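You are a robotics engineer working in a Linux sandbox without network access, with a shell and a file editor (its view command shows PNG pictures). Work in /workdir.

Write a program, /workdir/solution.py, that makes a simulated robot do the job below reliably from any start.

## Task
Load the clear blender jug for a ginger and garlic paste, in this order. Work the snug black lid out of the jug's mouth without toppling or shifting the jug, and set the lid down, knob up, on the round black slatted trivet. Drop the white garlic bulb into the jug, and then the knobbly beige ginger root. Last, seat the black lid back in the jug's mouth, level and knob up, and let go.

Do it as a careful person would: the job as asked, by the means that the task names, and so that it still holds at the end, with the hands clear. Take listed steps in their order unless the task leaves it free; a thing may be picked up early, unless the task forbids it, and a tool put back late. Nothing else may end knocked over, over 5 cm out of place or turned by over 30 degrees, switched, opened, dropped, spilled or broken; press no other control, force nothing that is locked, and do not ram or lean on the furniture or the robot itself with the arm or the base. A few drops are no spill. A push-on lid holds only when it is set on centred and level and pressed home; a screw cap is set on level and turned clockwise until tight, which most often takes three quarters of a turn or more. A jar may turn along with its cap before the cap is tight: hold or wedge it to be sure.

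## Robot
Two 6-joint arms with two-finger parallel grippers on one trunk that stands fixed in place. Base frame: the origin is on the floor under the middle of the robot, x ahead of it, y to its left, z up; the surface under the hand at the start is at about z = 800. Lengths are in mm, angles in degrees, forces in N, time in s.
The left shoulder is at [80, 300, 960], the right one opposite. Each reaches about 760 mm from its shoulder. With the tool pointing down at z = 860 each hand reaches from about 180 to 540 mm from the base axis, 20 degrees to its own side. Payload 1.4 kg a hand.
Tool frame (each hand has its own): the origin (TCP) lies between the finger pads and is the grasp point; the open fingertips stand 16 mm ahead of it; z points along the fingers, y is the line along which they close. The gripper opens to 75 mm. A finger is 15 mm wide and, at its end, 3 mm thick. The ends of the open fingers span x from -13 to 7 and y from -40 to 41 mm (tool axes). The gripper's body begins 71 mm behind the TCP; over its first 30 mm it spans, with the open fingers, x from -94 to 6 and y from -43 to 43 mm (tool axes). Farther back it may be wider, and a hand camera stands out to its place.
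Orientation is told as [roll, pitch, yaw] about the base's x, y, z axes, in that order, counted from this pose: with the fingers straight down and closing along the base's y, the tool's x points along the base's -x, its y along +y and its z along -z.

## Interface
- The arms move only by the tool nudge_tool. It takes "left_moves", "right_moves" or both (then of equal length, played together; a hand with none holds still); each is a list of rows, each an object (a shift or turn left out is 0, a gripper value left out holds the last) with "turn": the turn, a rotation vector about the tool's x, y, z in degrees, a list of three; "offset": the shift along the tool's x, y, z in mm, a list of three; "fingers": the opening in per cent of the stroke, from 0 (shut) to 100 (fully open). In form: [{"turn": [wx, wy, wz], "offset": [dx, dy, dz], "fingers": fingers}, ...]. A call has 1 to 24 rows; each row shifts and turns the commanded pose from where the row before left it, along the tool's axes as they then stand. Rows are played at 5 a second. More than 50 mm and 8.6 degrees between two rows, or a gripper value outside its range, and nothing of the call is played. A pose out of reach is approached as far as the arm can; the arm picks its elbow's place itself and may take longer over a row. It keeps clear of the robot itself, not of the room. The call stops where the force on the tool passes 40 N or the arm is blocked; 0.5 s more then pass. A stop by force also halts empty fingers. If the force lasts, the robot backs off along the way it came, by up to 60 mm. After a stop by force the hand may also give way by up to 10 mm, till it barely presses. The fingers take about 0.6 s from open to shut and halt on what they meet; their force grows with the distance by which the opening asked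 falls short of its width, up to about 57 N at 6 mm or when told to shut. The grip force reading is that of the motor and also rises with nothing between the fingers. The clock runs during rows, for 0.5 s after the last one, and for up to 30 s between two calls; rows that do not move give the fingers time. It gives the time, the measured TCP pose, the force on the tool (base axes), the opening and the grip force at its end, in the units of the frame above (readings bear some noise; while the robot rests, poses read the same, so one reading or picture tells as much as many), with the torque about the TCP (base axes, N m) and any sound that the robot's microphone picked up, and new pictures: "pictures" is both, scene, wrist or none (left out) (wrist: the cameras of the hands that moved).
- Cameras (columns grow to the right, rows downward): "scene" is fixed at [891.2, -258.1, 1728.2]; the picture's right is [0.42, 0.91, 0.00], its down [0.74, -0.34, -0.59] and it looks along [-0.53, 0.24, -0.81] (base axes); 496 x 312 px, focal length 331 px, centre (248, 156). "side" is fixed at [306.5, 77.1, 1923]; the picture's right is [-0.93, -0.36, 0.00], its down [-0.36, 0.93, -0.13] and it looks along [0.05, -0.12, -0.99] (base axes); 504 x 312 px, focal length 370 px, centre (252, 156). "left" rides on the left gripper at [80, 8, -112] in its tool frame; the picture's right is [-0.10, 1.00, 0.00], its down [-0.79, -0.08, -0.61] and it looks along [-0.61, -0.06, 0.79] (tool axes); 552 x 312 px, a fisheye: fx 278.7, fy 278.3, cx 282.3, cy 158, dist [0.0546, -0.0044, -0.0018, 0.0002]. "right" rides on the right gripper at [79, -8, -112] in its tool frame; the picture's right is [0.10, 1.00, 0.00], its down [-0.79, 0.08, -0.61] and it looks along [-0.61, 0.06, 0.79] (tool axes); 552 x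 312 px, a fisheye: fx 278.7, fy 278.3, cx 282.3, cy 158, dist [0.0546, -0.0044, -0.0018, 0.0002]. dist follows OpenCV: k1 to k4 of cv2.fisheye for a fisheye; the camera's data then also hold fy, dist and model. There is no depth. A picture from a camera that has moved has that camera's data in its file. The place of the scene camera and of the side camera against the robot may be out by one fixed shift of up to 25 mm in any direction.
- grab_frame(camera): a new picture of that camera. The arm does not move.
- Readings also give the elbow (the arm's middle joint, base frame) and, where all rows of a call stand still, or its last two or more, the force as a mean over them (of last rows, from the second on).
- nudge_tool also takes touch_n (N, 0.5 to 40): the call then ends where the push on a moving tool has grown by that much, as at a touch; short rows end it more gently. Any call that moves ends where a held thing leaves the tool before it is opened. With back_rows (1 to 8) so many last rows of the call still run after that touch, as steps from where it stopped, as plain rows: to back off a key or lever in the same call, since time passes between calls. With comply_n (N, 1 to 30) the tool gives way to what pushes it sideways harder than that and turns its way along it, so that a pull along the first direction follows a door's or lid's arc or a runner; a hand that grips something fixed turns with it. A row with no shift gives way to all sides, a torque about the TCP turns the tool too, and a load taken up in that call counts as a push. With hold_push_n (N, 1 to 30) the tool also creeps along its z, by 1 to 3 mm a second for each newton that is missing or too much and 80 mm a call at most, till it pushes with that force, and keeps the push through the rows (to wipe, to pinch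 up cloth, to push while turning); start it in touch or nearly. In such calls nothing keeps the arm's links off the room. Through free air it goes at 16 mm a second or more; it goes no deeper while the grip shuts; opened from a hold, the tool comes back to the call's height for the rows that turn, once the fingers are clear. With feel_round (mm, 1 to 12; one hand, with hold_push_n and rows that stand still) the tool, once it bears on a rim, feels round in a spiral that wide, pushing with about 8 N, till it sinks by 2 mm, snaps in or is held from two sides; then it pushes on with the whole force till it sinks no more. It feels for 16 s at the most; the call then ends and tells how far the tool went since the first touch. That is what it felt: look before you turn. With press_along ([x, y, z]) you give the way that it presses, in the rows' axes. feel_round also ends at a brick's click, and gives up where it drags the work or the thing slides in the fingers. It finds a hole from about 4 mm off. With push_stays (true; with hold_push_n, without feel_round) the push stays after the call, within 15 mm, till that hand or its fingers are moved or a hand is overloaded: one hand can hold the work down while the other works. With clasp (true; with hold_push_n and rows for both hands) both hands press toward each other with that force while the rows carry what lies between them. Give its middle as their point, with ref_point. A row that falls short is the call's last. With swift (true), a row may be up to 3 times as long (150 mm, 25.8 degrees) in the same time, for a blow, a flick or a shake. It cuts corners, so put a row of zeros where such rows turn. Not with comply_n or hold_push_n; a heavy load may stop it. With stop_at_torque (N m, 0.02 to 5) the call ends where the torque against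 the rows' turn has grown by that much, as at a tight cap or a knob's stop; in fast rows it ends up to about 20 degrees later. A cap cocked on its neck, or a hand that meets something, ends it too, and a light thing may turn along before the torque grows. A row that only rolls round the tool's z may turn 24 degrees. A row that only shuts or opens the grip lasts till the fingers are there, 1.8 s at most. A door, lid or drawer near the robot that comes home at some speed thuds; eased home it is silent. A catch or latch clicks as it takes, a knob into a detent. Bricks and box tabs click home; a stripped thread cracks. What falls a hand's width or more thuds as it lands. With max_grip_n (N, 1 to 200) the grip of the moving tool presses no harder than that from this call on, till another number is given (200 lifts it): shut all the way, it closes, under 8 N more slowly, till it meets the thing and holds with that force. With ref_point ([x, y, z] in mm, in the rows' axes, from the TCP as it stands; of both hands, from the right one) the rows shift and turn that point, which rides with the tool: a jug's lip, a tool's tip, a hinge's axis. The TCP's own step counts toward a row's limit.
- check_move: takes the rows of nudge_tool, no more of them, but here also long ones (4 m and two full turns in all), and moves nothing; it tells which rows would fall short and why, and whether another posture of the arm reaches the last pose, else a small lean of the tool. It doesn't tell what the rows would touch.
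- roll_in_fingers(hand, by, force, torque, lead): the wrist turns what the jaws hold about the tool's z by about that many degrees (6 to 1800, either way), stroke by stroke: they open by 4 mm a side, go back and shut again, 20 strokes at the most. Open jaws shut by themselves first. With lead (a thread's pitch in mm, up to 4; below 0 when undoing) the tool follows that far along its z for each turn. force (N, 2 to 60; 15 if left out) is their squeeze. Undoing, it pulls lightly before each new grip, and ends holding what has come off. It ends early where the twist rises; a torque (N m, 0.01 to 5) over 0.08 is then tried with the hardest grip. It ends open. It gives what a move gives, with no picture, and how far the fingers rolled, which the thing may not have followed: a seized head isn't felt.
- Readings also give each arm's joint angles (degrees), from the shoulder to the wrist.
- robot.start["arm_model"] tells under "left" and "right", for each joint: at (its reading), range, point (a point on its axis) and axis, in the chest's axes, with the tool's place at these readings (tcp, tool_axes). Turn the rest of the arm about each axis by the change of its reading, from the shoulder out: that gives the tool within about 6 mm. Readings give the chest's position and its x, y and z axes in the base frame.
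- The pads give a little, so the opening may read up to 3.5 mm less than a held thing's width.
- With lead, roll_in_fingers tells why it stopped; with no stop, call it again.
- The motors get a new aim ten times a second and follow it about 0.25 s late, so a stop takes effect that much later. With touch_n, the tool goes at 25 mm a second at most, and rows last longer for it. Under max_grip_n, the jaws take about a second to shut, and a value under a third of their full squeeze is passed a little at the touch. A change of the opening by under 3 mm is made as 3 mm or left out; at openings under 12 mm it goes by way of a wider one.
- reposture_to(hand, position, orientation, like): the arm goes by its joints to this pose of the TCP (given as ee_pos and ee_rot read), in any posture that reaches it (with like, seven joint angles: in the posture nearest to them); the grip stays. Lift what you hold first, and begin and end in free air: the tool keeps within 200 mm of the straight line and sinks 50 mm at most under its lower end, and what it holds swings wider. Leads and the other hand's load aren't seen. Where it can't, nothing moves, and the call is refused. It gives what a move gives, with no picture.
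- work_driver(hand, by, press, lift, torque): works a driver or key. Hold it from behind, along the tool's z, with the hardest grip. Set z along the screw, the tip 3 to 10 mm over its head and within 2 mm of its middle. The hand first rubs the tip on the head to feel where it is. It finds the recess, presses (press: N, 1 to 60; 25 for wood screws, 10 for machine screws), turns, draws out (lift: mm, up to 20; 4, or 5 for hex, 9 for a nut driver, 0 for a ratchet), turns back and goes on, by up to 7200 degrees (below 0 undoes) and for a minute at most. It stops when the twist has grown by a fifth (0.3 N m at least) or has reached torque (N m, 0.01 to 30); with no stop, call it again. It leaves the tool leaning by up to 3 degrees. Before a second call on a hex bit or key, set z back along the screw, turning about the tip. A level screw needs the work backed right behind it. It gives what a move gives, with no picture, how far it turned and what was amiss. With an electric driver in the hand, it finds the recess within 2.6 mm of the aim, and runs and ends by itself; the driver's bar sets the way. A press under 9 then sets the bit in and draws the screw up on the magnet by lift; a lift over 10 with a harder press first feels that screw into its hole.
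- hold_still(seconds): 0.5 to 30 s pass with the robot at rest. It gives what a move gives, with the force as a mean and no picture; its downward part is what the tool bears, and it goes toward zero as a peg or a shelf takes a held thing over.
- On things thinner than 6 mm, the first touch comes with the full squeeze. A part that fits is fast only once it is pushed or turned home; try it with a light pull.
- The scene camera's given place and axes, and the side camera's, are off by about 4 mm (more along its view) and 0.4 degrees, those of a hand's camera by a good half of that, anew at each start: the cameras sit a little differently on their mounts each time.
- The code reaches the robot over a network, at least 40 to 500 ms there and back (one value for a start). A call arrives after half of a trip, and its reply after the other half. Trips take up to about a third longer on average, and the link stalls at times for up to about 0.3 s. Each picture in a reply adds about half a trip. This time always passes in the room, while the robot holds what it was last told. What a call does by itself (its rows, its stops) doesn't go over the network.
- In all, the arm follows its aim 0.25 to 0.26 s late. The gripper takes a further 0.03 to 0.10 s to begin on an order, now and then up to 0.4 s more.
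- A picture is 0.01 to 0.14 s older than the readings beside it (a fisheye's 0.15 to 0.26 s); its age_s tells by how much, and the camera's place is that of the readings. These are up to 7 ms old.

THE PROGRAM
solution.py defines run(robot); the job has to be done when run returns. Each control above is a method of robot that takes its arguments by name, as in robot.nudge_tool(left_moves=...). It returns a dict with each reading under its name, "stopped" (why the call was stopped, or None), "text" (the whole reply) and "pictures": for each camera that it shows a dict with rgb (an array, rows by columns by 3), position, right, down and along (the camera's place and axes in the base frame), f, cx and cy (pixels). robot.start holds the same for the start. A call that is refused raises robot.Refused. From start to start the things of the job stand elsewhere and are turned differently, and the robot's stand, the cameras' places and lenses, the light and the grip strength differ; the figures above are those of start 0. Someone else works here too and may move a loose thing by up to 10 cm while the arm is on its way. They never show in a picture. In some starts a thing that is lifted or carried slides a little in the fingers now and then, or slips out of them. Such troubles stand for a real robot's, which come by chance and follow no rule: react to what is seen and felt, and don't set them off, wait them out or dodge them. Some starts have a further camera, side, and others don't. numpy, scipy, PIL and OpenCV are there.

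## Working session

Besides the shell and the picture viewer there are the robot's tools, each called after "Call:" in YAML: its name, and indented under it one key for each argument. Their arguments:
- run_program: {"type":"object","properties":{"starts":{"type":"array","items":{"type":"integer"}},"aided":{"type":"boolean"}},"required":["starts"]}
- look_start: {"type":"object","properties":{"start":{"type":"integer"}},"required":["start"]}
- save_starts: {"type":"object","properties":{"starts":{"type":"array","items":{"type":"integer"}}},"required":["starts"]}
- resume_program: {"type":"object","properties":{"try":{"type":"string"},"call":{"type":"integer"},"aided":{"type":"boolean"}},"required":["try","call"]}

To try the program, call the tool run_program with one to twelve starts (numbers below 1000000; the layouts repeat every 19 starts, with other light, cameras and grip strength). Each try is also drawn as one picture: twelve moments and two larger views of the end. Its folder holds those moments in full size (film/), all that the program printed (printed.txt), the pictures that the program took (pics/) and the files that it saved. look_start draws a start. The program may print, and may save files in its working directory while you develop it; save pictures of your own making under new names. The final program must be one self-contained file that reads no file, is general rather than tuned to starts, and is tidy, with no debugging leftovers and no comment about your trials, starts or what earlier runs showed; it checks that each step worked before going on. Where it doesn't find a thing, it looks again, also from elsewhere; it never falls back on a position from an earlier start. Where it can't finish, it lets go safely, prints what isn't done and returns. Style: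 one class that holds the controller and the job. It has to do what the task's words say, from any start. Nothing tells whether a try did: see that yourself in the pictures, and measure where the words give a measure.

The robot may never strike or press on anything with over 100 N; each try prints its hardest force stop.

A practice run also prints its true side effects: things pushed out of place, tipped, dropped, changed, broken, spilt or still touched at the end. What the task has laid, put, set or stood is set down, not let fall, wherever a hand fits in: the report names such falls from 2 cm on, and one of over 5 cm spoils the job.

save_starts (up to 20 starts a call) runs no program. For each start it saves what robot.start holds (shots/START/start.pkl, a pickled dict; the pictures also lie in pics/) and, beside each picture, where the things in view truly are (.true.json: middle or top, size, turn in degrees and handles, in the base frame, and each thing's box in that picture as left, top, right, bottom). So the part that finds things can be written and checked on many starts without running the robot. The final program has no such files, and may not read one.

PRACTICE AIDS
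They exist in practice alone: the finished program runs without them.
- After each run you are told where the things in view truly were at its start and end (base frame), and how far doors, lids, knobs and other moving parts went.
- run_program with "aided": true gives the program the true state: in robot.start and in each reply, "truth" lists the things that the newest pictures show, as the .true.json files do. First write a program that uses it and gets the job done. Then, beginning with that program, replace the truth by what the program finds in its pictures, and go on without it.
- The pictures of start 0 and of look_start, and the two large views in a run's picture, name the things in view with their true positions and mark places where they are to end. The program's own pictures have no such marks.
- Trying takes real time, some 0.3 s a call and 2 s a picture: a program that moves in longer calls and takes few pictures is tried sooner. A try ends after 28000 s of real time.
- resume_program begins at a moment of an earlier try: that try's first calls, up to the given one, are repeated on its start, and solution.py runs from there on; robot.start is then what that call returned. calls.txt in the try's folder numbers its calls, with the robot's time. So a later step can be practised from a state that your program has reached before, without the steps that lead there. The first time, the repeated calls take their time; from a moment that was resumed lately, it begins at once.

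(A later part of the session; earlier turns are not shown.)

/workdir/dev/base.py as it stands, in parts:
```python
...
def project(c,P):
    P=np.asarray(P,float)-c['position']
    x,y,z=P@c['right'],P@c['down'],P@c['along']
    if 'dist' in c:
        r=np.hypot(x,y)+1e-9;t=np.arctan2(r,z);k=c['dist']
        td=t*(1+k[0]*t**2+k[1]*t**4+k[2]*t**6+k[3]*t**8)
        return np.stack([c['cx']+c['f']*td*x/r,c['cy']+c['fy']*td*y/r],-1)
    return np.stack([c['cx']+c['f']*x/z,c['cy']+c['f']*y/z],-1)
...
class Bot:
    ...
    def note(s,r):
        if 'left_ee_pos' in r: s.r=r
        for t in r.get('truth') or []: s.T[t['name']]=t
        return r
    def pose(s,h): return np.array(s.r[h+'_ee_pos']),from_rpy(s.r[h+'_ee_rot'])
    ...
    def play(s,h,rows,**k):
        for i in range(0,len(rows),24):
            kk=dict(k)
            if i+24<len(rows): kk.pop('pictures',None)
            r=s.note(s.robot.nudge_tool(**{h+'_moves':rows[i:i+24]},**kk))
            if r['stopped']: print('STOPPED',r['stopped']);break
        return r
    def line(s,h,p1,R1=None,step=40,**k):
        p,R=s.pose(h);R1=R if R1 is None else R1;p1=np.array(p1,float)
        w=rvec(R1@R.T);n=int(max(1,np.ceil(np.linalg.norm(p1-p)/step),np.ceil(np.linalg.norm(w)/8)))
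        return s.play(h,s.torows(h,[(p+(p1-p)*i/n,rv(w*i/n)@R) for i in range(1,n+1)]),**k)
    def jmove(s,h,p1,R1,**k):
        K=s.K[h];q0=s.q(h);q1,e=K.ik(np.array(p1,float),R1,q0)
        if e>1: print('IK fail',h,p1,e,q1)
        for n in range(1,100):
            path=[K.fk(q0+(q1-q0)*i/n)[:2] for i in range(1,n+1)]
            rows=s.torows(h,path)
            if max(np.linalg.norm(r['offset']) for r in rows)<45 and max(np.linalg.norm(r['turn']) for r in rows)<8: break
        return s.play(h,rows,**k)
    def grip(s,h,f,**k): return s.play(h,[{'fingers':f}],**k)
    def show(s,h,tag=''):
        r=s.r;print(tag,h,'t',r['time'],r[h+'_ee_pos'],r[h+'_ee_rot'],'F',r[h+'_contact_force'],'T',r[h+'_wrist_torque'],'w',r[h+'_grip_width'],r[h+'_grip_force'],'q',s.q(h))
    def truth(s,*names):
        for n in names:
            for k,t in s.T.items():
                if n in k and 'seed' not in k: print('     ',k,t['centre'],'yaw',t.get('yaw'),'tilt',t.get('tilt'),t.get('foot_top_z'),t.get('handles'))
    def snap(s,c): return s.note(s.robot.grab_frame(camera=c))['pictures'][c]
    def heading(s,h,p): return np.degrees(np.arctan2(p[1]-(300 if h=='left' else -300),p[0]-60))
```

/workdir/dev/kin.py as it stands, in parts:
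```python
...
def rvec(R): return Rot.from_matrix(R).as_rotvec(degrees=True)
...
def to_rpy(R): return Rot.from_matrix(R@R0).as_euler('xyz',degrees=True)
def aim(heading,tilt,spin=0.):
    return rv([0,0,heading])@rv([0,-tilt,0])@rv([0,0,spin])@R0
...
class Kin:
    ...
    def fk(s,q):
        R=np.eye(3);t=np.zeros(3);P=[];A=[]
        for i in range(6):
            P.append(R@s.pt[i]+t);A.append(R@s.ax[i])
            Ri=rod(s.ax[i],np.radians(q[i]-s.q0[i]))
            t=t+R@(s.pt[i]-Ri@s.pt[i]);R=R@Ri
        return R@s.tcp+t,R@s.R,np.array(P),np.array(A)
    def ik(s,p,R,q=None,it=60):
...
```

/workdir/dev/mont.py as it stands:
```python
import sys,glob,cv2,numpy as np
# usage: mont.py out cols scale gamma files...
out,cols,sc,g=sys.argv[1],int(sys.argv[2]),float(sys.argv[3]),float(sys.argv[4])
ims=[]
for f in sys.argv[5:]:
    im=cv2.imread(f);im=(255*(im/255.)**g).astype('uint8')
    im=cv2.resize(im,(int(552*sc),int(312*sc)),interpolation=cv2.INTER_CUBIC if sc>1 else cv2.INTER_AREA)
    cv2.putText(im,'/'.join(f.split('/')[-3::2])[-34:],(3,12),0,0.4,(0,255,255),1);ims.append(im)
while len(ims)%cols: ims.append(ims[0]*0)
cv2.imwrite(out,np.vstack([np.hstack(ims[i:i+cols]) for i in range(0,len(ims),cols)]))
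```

View /workdir/pics/m0.png

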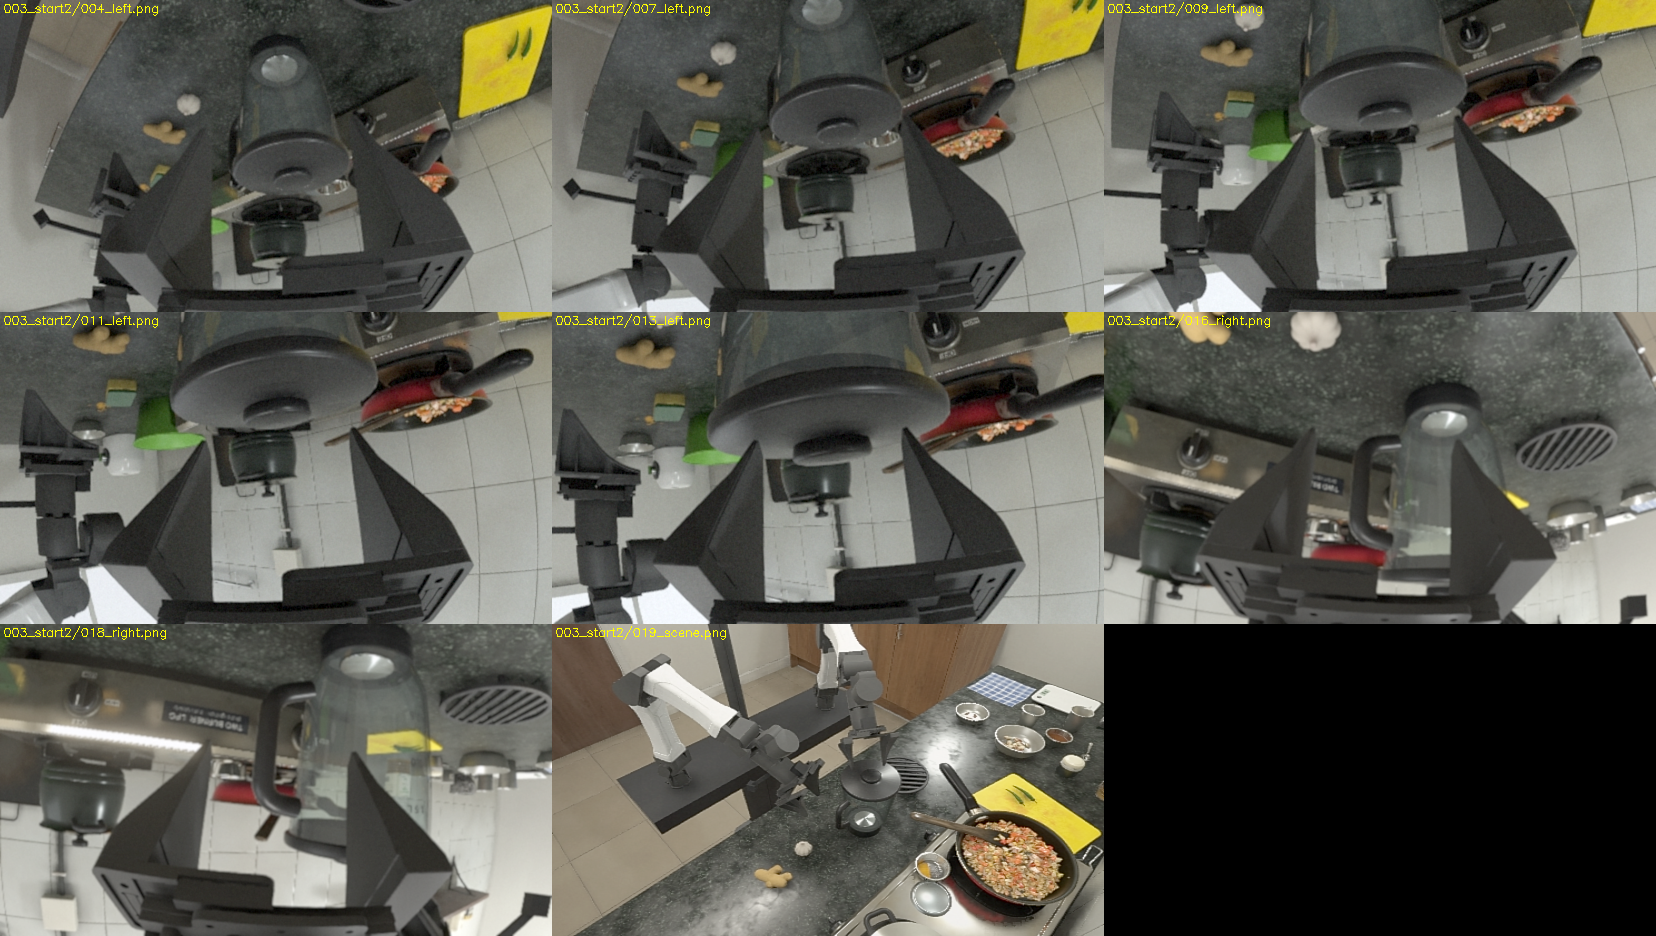

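View /workdir/runs/003_start2/film.png

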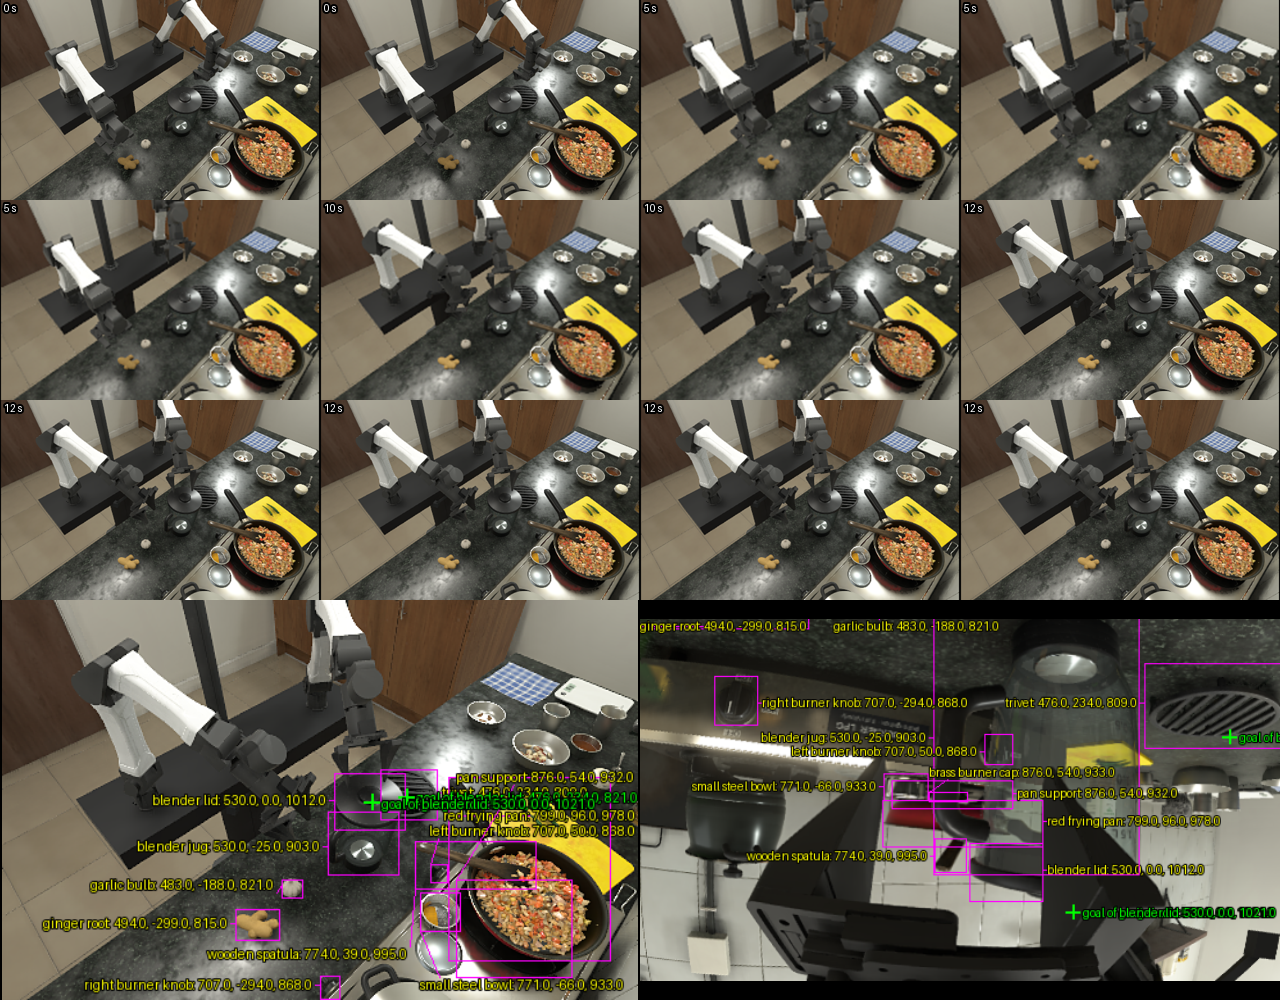

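```bash
cd /workdir/dev; cat > ov.py <<'E'
from base import *
import json,sys
def load(f):
    c=json.load(open(f[:-4]+'.json'))
    for k in('position','right','down','along','dist'):
        if k in c:c[k]=np.array(c[k])
    c['rgb']=cv2.imread(f)[:,:,::-1].copy();return c
def circ(c,r,z,n=90):
    a=np.linspace(0,2*np.pi,n);return np.c_[c[0]+r*np.cos(a),c[1]+r*np.sin(a),np.full(n,z)]
def canvas(c,S=2,g=0.6):
    im=(255*(c['rgb'][:,:,::-1]/255.)**g).astype('uint8')
    return cv2.resize(im,None,fx=S,fy=S,interpolation=cv2.INTER_CUBIC)
def draw(im,c,P,S=2,col=(0,255,0)):
    for u in project(c,P):
        if np.isfinite(u).all() and abs(u).max()<5000: cv2.circle(im,(int((u[0]+.5)*S-.5),int((u[1]+.5)*S-.5)),1,col,-1)
if __name__=='__main__':
    ims=[]
    for n in ['004_left','011_left','013_left','018_right']:
        c=load(f'../runs/003_start2/pics/{n}.png');im=canvas(c,1.5)
        for r,z in[(72,1005),(72,1012),(24,1028),(50,800)]: draw(im,c,circ([530,0],r,z),1.5)
        draw(im,c,circ([476,234],90,818),1.5);draw(im,c,circ([483,-188],22,821,20),1.5);draw(im,c,np.array([[530,-108,z] for z in range(880,980,5)]),1.5)
        ims.append(im)
    cv2.imwrite('../pics/m0.png',np.vstack([np.hstack(ims[:2]),np.hstack(ims[2:])]))
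E
python3 ov.py
```

```text
(no output)
```

View /workdir/pics/m0.png

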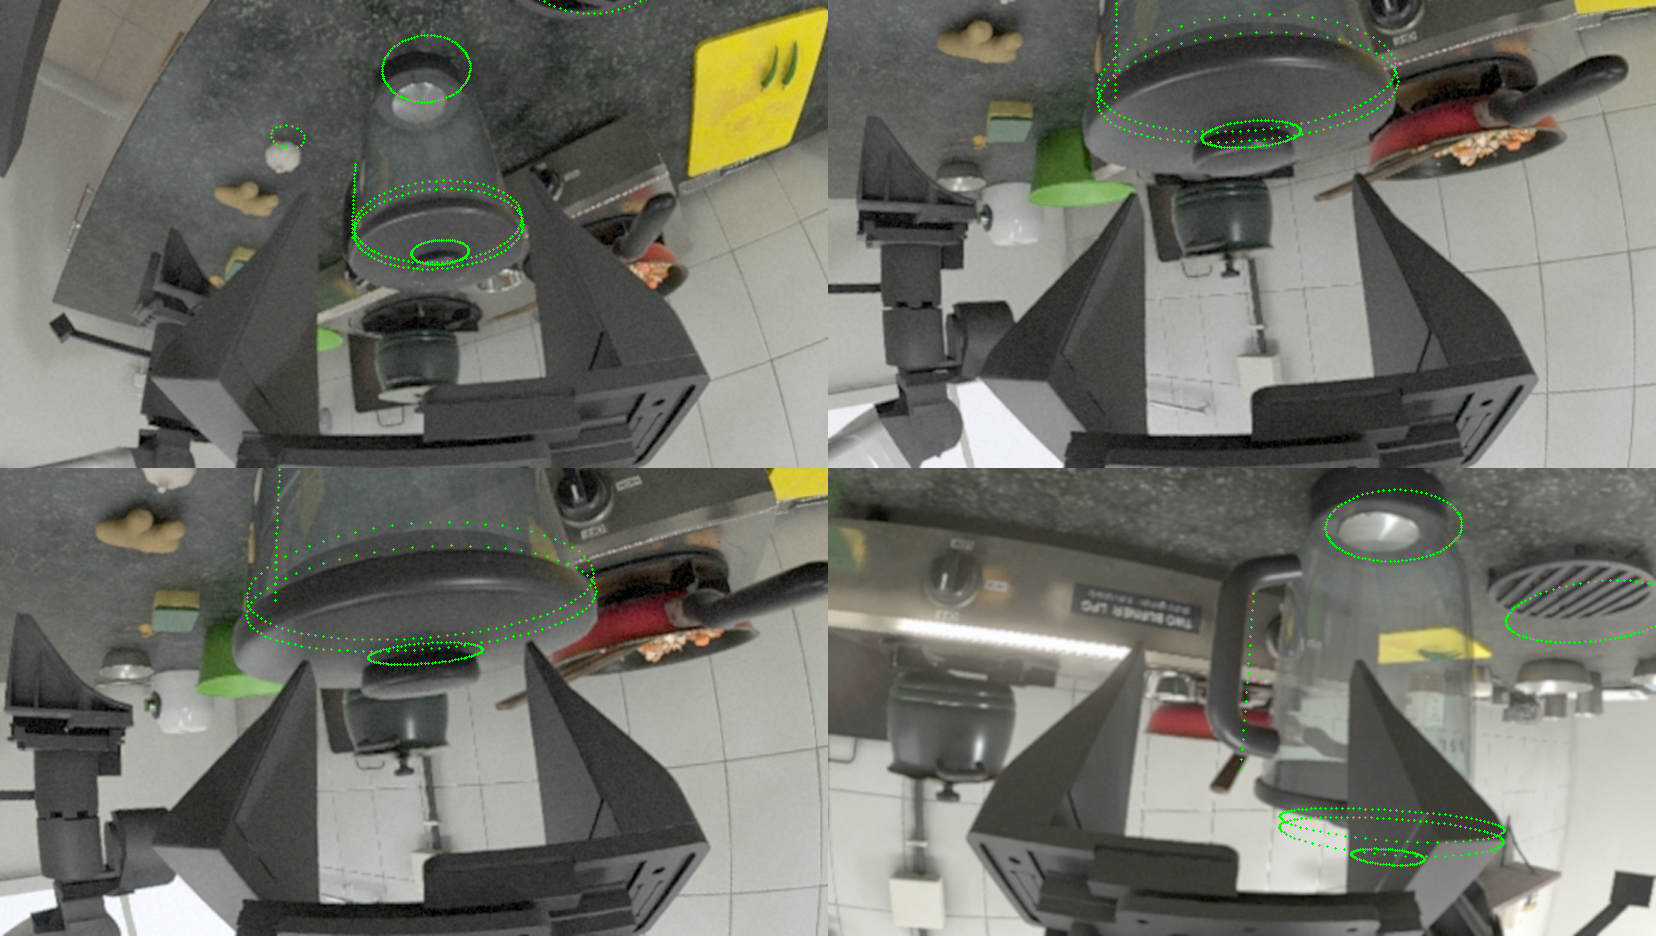

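```bash
cd /workdir/dev; cat > exp.py <<'E'
from base import *
def run(robot):
    b=Bot(robot)
    k=np.array(b.T['blender lid']['handles'][0])
    h=b.heading('left',k)
    b.line('left',b.pose('left')[0]+[0,0,60])
    b.line('right',b.pose('right')[0]+[0,0,60])
    u=np.array([np.cos(np.radians(h)),np.sin(np.radians(h)),0])
    hr=b.heading('right',k);ur=np.array([np.cos(np.radians(hr)),np.sin(np.radians(hr)),0])
    b.jmove('right',k-ur*125+[0,0,-30],aim(hr,52));b.show('right');b.snap('right')
    b.jmove('left',k-u*100+[0,0,80],aim(h,45))
    b.jmove('left',k+[0,0,40],aim(h,50))
    R=aim(h,50)
    t=k+[0,0,10]-2*R[:,1]
    b.line('left',t,R,step=10);b.show('left')
    b.line('left',t,R,step=10);b.show('left');b.snap('left');b.snap('right')
    b.grip('left',0);b.show('left','grip');b.snap('left');b.snap('right');b.truth('blender')
    for i in range(10):
        b.play('left',[{'offset':(R.T@[0,0,2.5]).tolist()}]*2+[{}]*2,pictures='wrist');b.show('left','pull');b.truth('blender')
    b.snap('right');b.snap('scene')
E
cat > /workdir/dev/pp.sh <<'E'
#!/bin/bash
d=$(ls -d /workdir/runs/*/ | tail -${1:-1})
for x in $d; do echo "== $x"; cut -c1-250 $x/printed.txt; done
E
chmod +x pp.sh
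```

```text
(no output)
```

Call:
run_program:
  starts: [2]
  aided: true

```text
start 2: the program ran to its end; ended at 28 s after 25 calls; force stops 0; side effects: mixer lid is still touched; picture: runs/004_start2/film.png
truly, at the start (base frame, mm): blender lid middle [530.0, 0.0, 1012.0], turned -90.0 degrees; trivet middle [476.0, 234.0, 809.0], turned -139.0 degrees; garlic bulb middle [483.0, -188.0, 821.0], turned -51.0 degrees; blender jug middle [530.0, -25.0, 903.0], turned -90.0 degrees; ginger root middle [494.0, -299.0, 815.0], turned 19.0 degrees; sponge middle [610.0, -500.0, 816.0]; right burner knob middle [707.0, -294.0, 868.0], turned to 0.0 degrees (shut 0.0, open 180.0); left burner knob middle [707.0, 50.0, 868.0], turned to 0.0 degrees (shut 0.0, open 180.0); jackfruit seed middle [628.0, 615.0, 811.0], turned -47.0 degrees; chilli middle [780.0, 400.0, 816.0], turned -20.0 degrees; husk bowl middle [450.0, 700.0, 818.0], turned -90.0 degrees; jackfruit seed middle [663.0, 608.0, 810.0], turned -7.0 degrees; seed husk middle [432.0, 706.0, 808.0], turned 80.0 degrees; seed husk middle [462.0, 714.0, 808.0], turned -70.0 degrees; chilli middle [795.0, 435.0, 816.0], turned -14.0 degrees; jackfruit seed bowl middle [660.0, 645.0, 825.0], turned -90.0 degrees
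truly, at the end (base frame, mm): blender lid middle [518.0, 8.0, 1043.0], turned -90.0 degrees; trivet middle [476.0, 234.0, 809.0], turned -139.0 degrees; garlic bulb middle [483.0, -188.0, 821.0], turned -51.0 degrees; blender jug middle [530.0, -25.0, 903.0], turned -90.0 degrees; ginger root middle [494.0, -299.0, 815.0], turned 19.0 degrees; wooden spatula middle [774.0, 39.0, 995.0], turned 39.0 degrees; left burner knob middle [707.0, 50.0, 868.0], turned to 0.0 degrees (shut 0.0, open 180.0); small steel bowl middle [771.0, -66.0, 933.0], turned -90.0 degrees; red frying pan middle [799.0, 96.0, 978.0], turned 155.0 degrees; brass burner cap middle [876.0, 54.0, 933.0], turned -90.0 degrees; pan support middle [876.0, 54.0, 932.0], turned -90.0 degrees; right burner knob middle [707.0, -294.0, 868.0], turned to 0.0 degrees (shut 0.0, open 180.0)
truly, parts that move: right burner knob turns from 0 (shut) to 180 (open) degrees: 0 at the start, 0 to 0 on the way, 0 at the end; left burner knob turns from 0 (shut) to 180 (open) degrees: 0 at the start, 0 to 0 on the way, 0 at the end
0, 1028.0]]
      blender jug [530.0, -25.0, 903.0] yaw -90.0 tilt 0 [800.0, 1006.0] [[530.0, -108.0, 927.0]]
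pull left t 18.3 [529.3, -1.8, 1048.5] [-0.8, -49.6, -31.7] F [-3.5, 2.5, -3.6] T [-0.09, -0.07, 0.03] w 50.3 58.8 q [32.7 31.1 60.8 38.4 90.   0.7]
      blender lid [524.0, 3.0, 1017.0] yaw -90.0 tilt 2 [993.0, 1041.0] [[524.0, 3.0, 1030.0]]
      blender jug [529.0, -25.0, 903.0] yaw -90.0 tilt 1 [800.0, 1006.0] [[529.0, -108.0, 928.0]]
pull left t 19.8 [529.1, -0.9, 1054.4] [-0.6, -49.6, -31.7] F [-5.0, 3.5, -4.5] T [-0.1, -0.12, 0.0] w 50.3 59.1 q [32.7 31.4 59.1 39.9 90.2  0.6]
      blender lid [524.0, 4.0, 1023.0] yaw -90.0 tilt 2 [999.0, 1047.0] [[524.0, 4.0, 1036.0]]
      blender jug [530.0, -25.0, 903.0] yaw -90.0 tilt 0 [800.0, 1005.0] [[531.0, -108.0, 927.0]]
pull left t 21.2 [524.9, 2.5, 1054.9] [-0.4, -47.9, -31.9] F [-4.3, 1.9, -3.8] T [-0.06, -0.09, 0.07] w 50.3 58.9 q [32.6 31.8 57.2 43.1 90.2  0.5]
      blender lid [519.0, 8.0, 1024.0] yaw -90.0 tilt 4 [997.0, 1050.0] [[519.0, 8.0, 1037.0]]
      blender jug [530.0, -25.0, 903.0] yaw -90.0 tilt 0 [800.0, 1005.0] [[531.0, -108.0, 927.0]]
pull left t 22.7 [523.5, 2.9, 1057.8] [-0.4, -47.5, -31.9] F [-5.2, 3.3, -4.1] T [-0.06, -0.09, 0.03] w 50.3 58.8 q [32.7 32.1 55.8 44.6 90.2  0.5]
      blender lid [517.0, 9.0, 1027.0] yaw -90.0 tilt 4 [999.0, 1054.0] [[518.0, 8.0, 1040.0]]
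      blender jug [530.0, -25.0, 903.0] yaw -90.0 tilt 0 [800.0, 1005.0] [[531.0, -108.0, 927.0]]
pull left t 24.2 [523.4, 3.2, 1064.0] [-0.4, -47.5, -31.9] F [-6.1, 3.2, -5.0] T [-0.03, -0.05, 0.02] w 50.3 59.1 q [32.6 32.6 53.5 46.3 90.2  0.5]
      blender lid [517.0, 9.0, 1033.0] yaw -90.0 tilt 4 [1006.0, 1060.0] [[518.0, 9.0, 1046.0]]
      blender jug [530.0, -25.0, 903.0] yaw -90.0 tilt 0 [800.0, 1005.0] [[531.0, -108.0, 927.0]]
pull left t 25.7 [523.5, 3.5, 1067.4] [-0.4, -47.5, -31.9] F [-5.9, 4.4, -4.3] T [-0.02, -0.04, 0.02] w 50.3 59.1 q [32.6 33.  52.1 47.4 90.1  0.5]
      blender lid [517.0, 9.0, 1036.0] yaw -90.0 tilt 4 [1009.0, 1064.0] [[518.0, 9.0, 1050.0]]
      blender jug [530.0, -25.0, 903.0] yaw -90.0 tilt 0 [800.0, 1005.0] [[531.0, -108.0, 927.0]]
pull left t 27.2 [525.0, 2.8, 1073.7] [-0.4, -47.6, -31.9] F [-2.6, 2.3, -2.3] T [-0.07, -0.03, 0.04] w 50.3 58.5 q [32.6 34.2 48.6 49.6 90.1  0.4]
      blender lid [518.0, 8.0, 1043.0] yaw -90.0 tilt 4 [1015.0, 1070.0] [[519.0, 8.0, 1056.0]]
      blender jug [530.0, -25.0, 903.0] yaw -90.0 tilt 0 [800.0, 1005.0] [[531.0, -108.0, 927.0]]
```

```bash
cd /workdir; head -20 runs/004_start2/printed.txt; python3 dev/mont.py pics/m0.png 2 1.5 0.6 $(ls runs/004_start2/pics/*right.png | grep -v 000_) $(ls runs/004_start2/pics/*left.png | grep -v 000_ | sed -n '2p;12p')
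```

```text
 right t 4.2 [426.7, -68.2, 1003.3] [-0.7, -52.3, 33.3] F [0.9, -0.3, 0.2] T [0.01, -0.01, 0.08] w 75.0 0.1 q [ 32.3   0.3 112.3  15.1  89.9  -0.6]
 left t 9.2 [536.8, -7.1, 1045.2] [0.1, -52.4, -32.7] F [5.3, -4.6, 3.9] T [0.06, 0.08, 0.01] w 75.0 0.0 q [32.8 30.6 64.2 32.8 90.2  0.1]
 left t 10.3 [533.7, -6.0, 1044.5] [-0.7, -52.1, -32.1] F [5.7, -3.7, 5.1] T [-0.05, 0.01, 0.05] w 75.0 0.0 q [32.8 30.  65.2 32.7 89.9  0.4]
grip left t 12.2 [533.5, -5.4, 1043.9] [-0.9, -52.1, -31.6] F [3.1, -1.6, 2.8] T [-0.11, -0.07, 0.02] w 50.3 58.8 q [32.8 29.8 65.4 32.7 90.   0.7]
      blender lid [529.0, 0.0, 1012.0] yaw -90.0 tilt 0 [993.0, 1032.0] [[529.0, 0.0, 1026.0]]
      blender jug [530.0, -25.0, 903.0] yaw -90.0 tilt 0 [800.0, 1005.0] [[530.0, -108.0, 927.0]]
pull left t 13.9 [532.0, -4.7, 1044.2] [-0.9, -51.7, -31.6] F [-4.0, 2.2, -0.6] T [-0.15, -0.16, 0.03] w 50.3 58.9 q [32.8 29.8 65.1 33.4 90.   0.7]
      blender lid [528.0, 0.0, 1013.0] yaw -90.0 tilt 0 [992.0, 1033.0] [[528.0, 0.0, 1026.0]]
      blender jug [530.0, -25.0, 903.0] yaw -90.0 tilt 0 [800.0, 1005.0] [[530.0, -108.0, 927.0]]
pull left t 15.4 [530.7, -3.3, 1044.9] [-0.9, -50.9, -31.6] F [-3.8, 3.4, -4.1] T [-0.08, -0.09, 0.0] w 50.3 58.7 q [32.8 30.1 64.  35.  90.   0.7]
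      blender lid [526.0, 2.0, 1013.0] yaw -90.0 tilt 1 [992.0, 1035.0] [[526.0, 2.0, 1027.0]]
      blender jug [530.0, -25.0, 903.0] yaw -90.0 tilt 0 [800.0, 1005.0] [[530.0, -108.0, 927.0]]
pull left t 16.9 [530.1, -2.5, 1046.2] [-0.8, -50.3, -31.7] F [-3.5, 3.4, -3.5] T [-0.09, -0.11, 0.02] w 50.3 59.2 q [32.7 30.6 62.6 36.5 90.   0.7]
      blender lid [525.0, 2.0, 1015.0] yaw -90.0 tilt 2 [992.0, 1037.0] [[526.0, 2.0, 1028.0]]
      blender jug [530.0, -25.0, 903.0] yaw -90.0 tilt 0 [800.0, 1006.0] [[530.0, -108.0, 927.0]]
pull left t 18.3 [529.3, -1.8, 1048.5] [-0.8, -49.6, -31.7] F [-3.5, 2.5, -3.6] T [-0.09, -0.07, 0.03] w 50.3 58.8 q [32.7 31.1 60.8 38.4 90.   0.7]
      blender lid [524.0, 3.0, 1017.0] yaw -90.0 tilt 2 [993.0, 1041.0] [[524.0, 3.0, 1030.0]]
      blender jug [529.0, -25.0, 903.0] yaw -90.0 tilt 1 [800.0, 1006.0] [[529.0, -108.0, 928.0]]
pull left t 19.8 [529.1, -0.9, 1054.4] [-0.6, -49.6, -31.7] F [-5.0, 3.5, -4.5] T [-0.1, -0.12, 0.0] w 50.3 59.1 q [32.7 31.4 59.1 39.9 90.2  0.6]
      blender lid [524.0, 4.0, 1023.0] yaw -90.0 tilt 2 [999.0, 1047.0] [[524.0, 4.0, 1036.0]]
```

View /workdir/pics/m0.png

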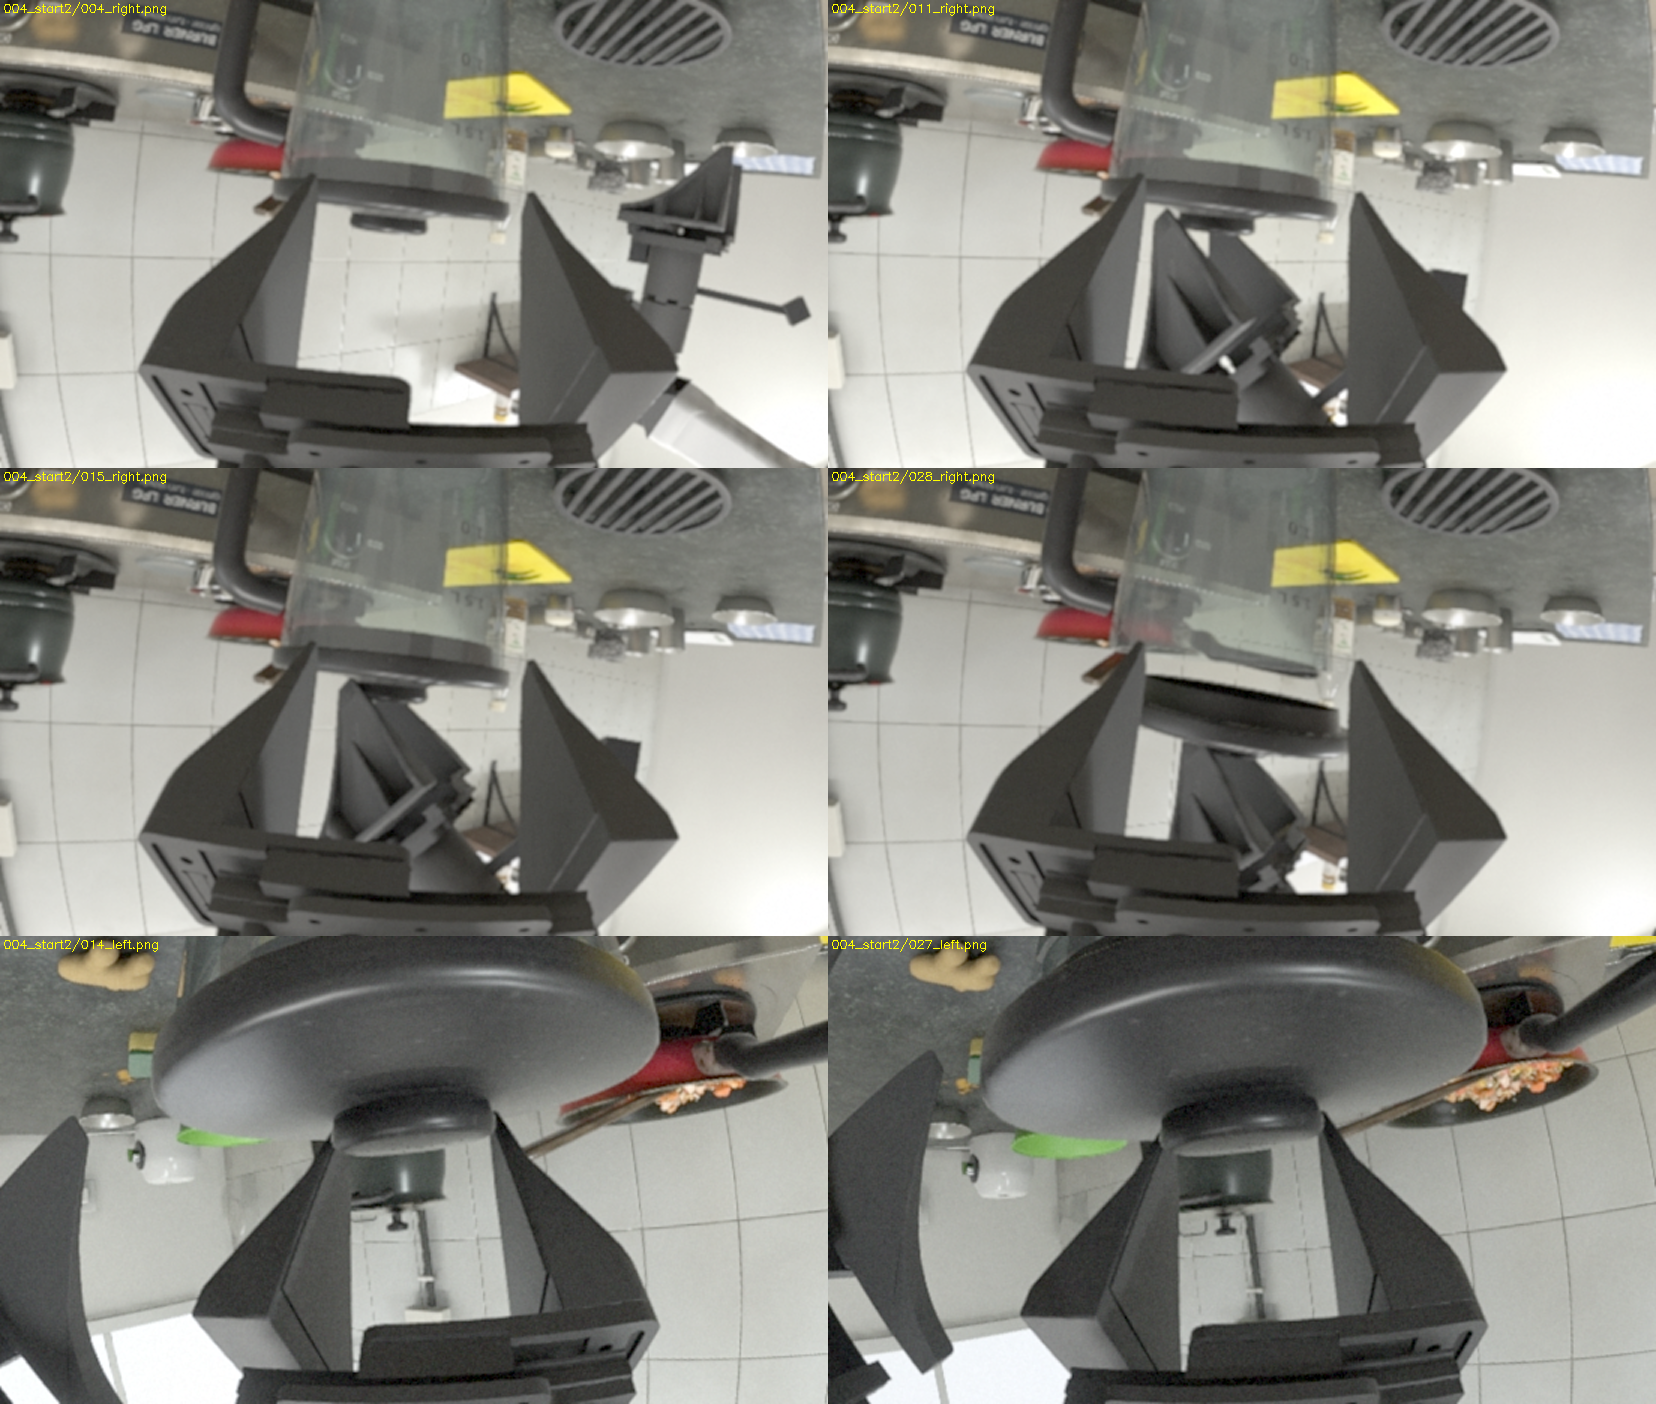

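```bash
cd /workdir/dev; cat > exp.py <<'E'
from base import *
def run(robot):
    b=Bot(robot);log=[]
    for h,sg in(('left',1),('right',-1)):
        K=b.K[h]
        b.line(h,b.pose(h)[0]+[0,0,100])
        p0=np.array([480,sg*330,1100.]);R0_=aim(0,55)
        b.note(robot.reposture_to(hand=h,position=p0.tolist(),orientation=to_rpy(R0_).tolist()))
        q,_=K.ik(p0,R0_,b.q(h));p,R=p0,R0_
        print(h,'cmd',q,'meas',b.q(h),'fk err',K.fk(b.q(h))[0]-b.pose(h)[0])
        def go(q1,n):
            nonlocal p,R,q
            rows=[]
            for i in range(1,n+1):
                p1,R1=K.fk(q+(q1-q)*i/n)[:2]
                rows.append({'offset':(R.T@(p1-p)).tolist(),'turn':rvec(R.T@R1).tolist()});p,R=p1,R1
            d=q1-q;q=q1;b.play(h,rows)
            print('d',d,'n',n,'meas-cmd',np.round(b.q(h)-q,2),'F',b.r[h+'_contact_force'],'fk',K.fk(b.q(h))[0]-b.pose(h)[0])
        a=np.array([1,1,1,1,1,1.])
        for n in (8,2):
            for s in(1,-1,-1,1): go(q+a*5*s,n)
        for s in(1,1,1,-1,-1,-1,-1,-1,-1,1,1,1,1,1,1): go(q+a*s*.7,1)
        for j in range(6):
            for s in(1,-1): go(q+np.eye(6)[j]*6*s,6)
        a=np.array([0,1,1,-1,0,0.])
        for s in(1,1,-1,-1): go(q+a*s*8,8)
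E
```

```text
(no output)
```

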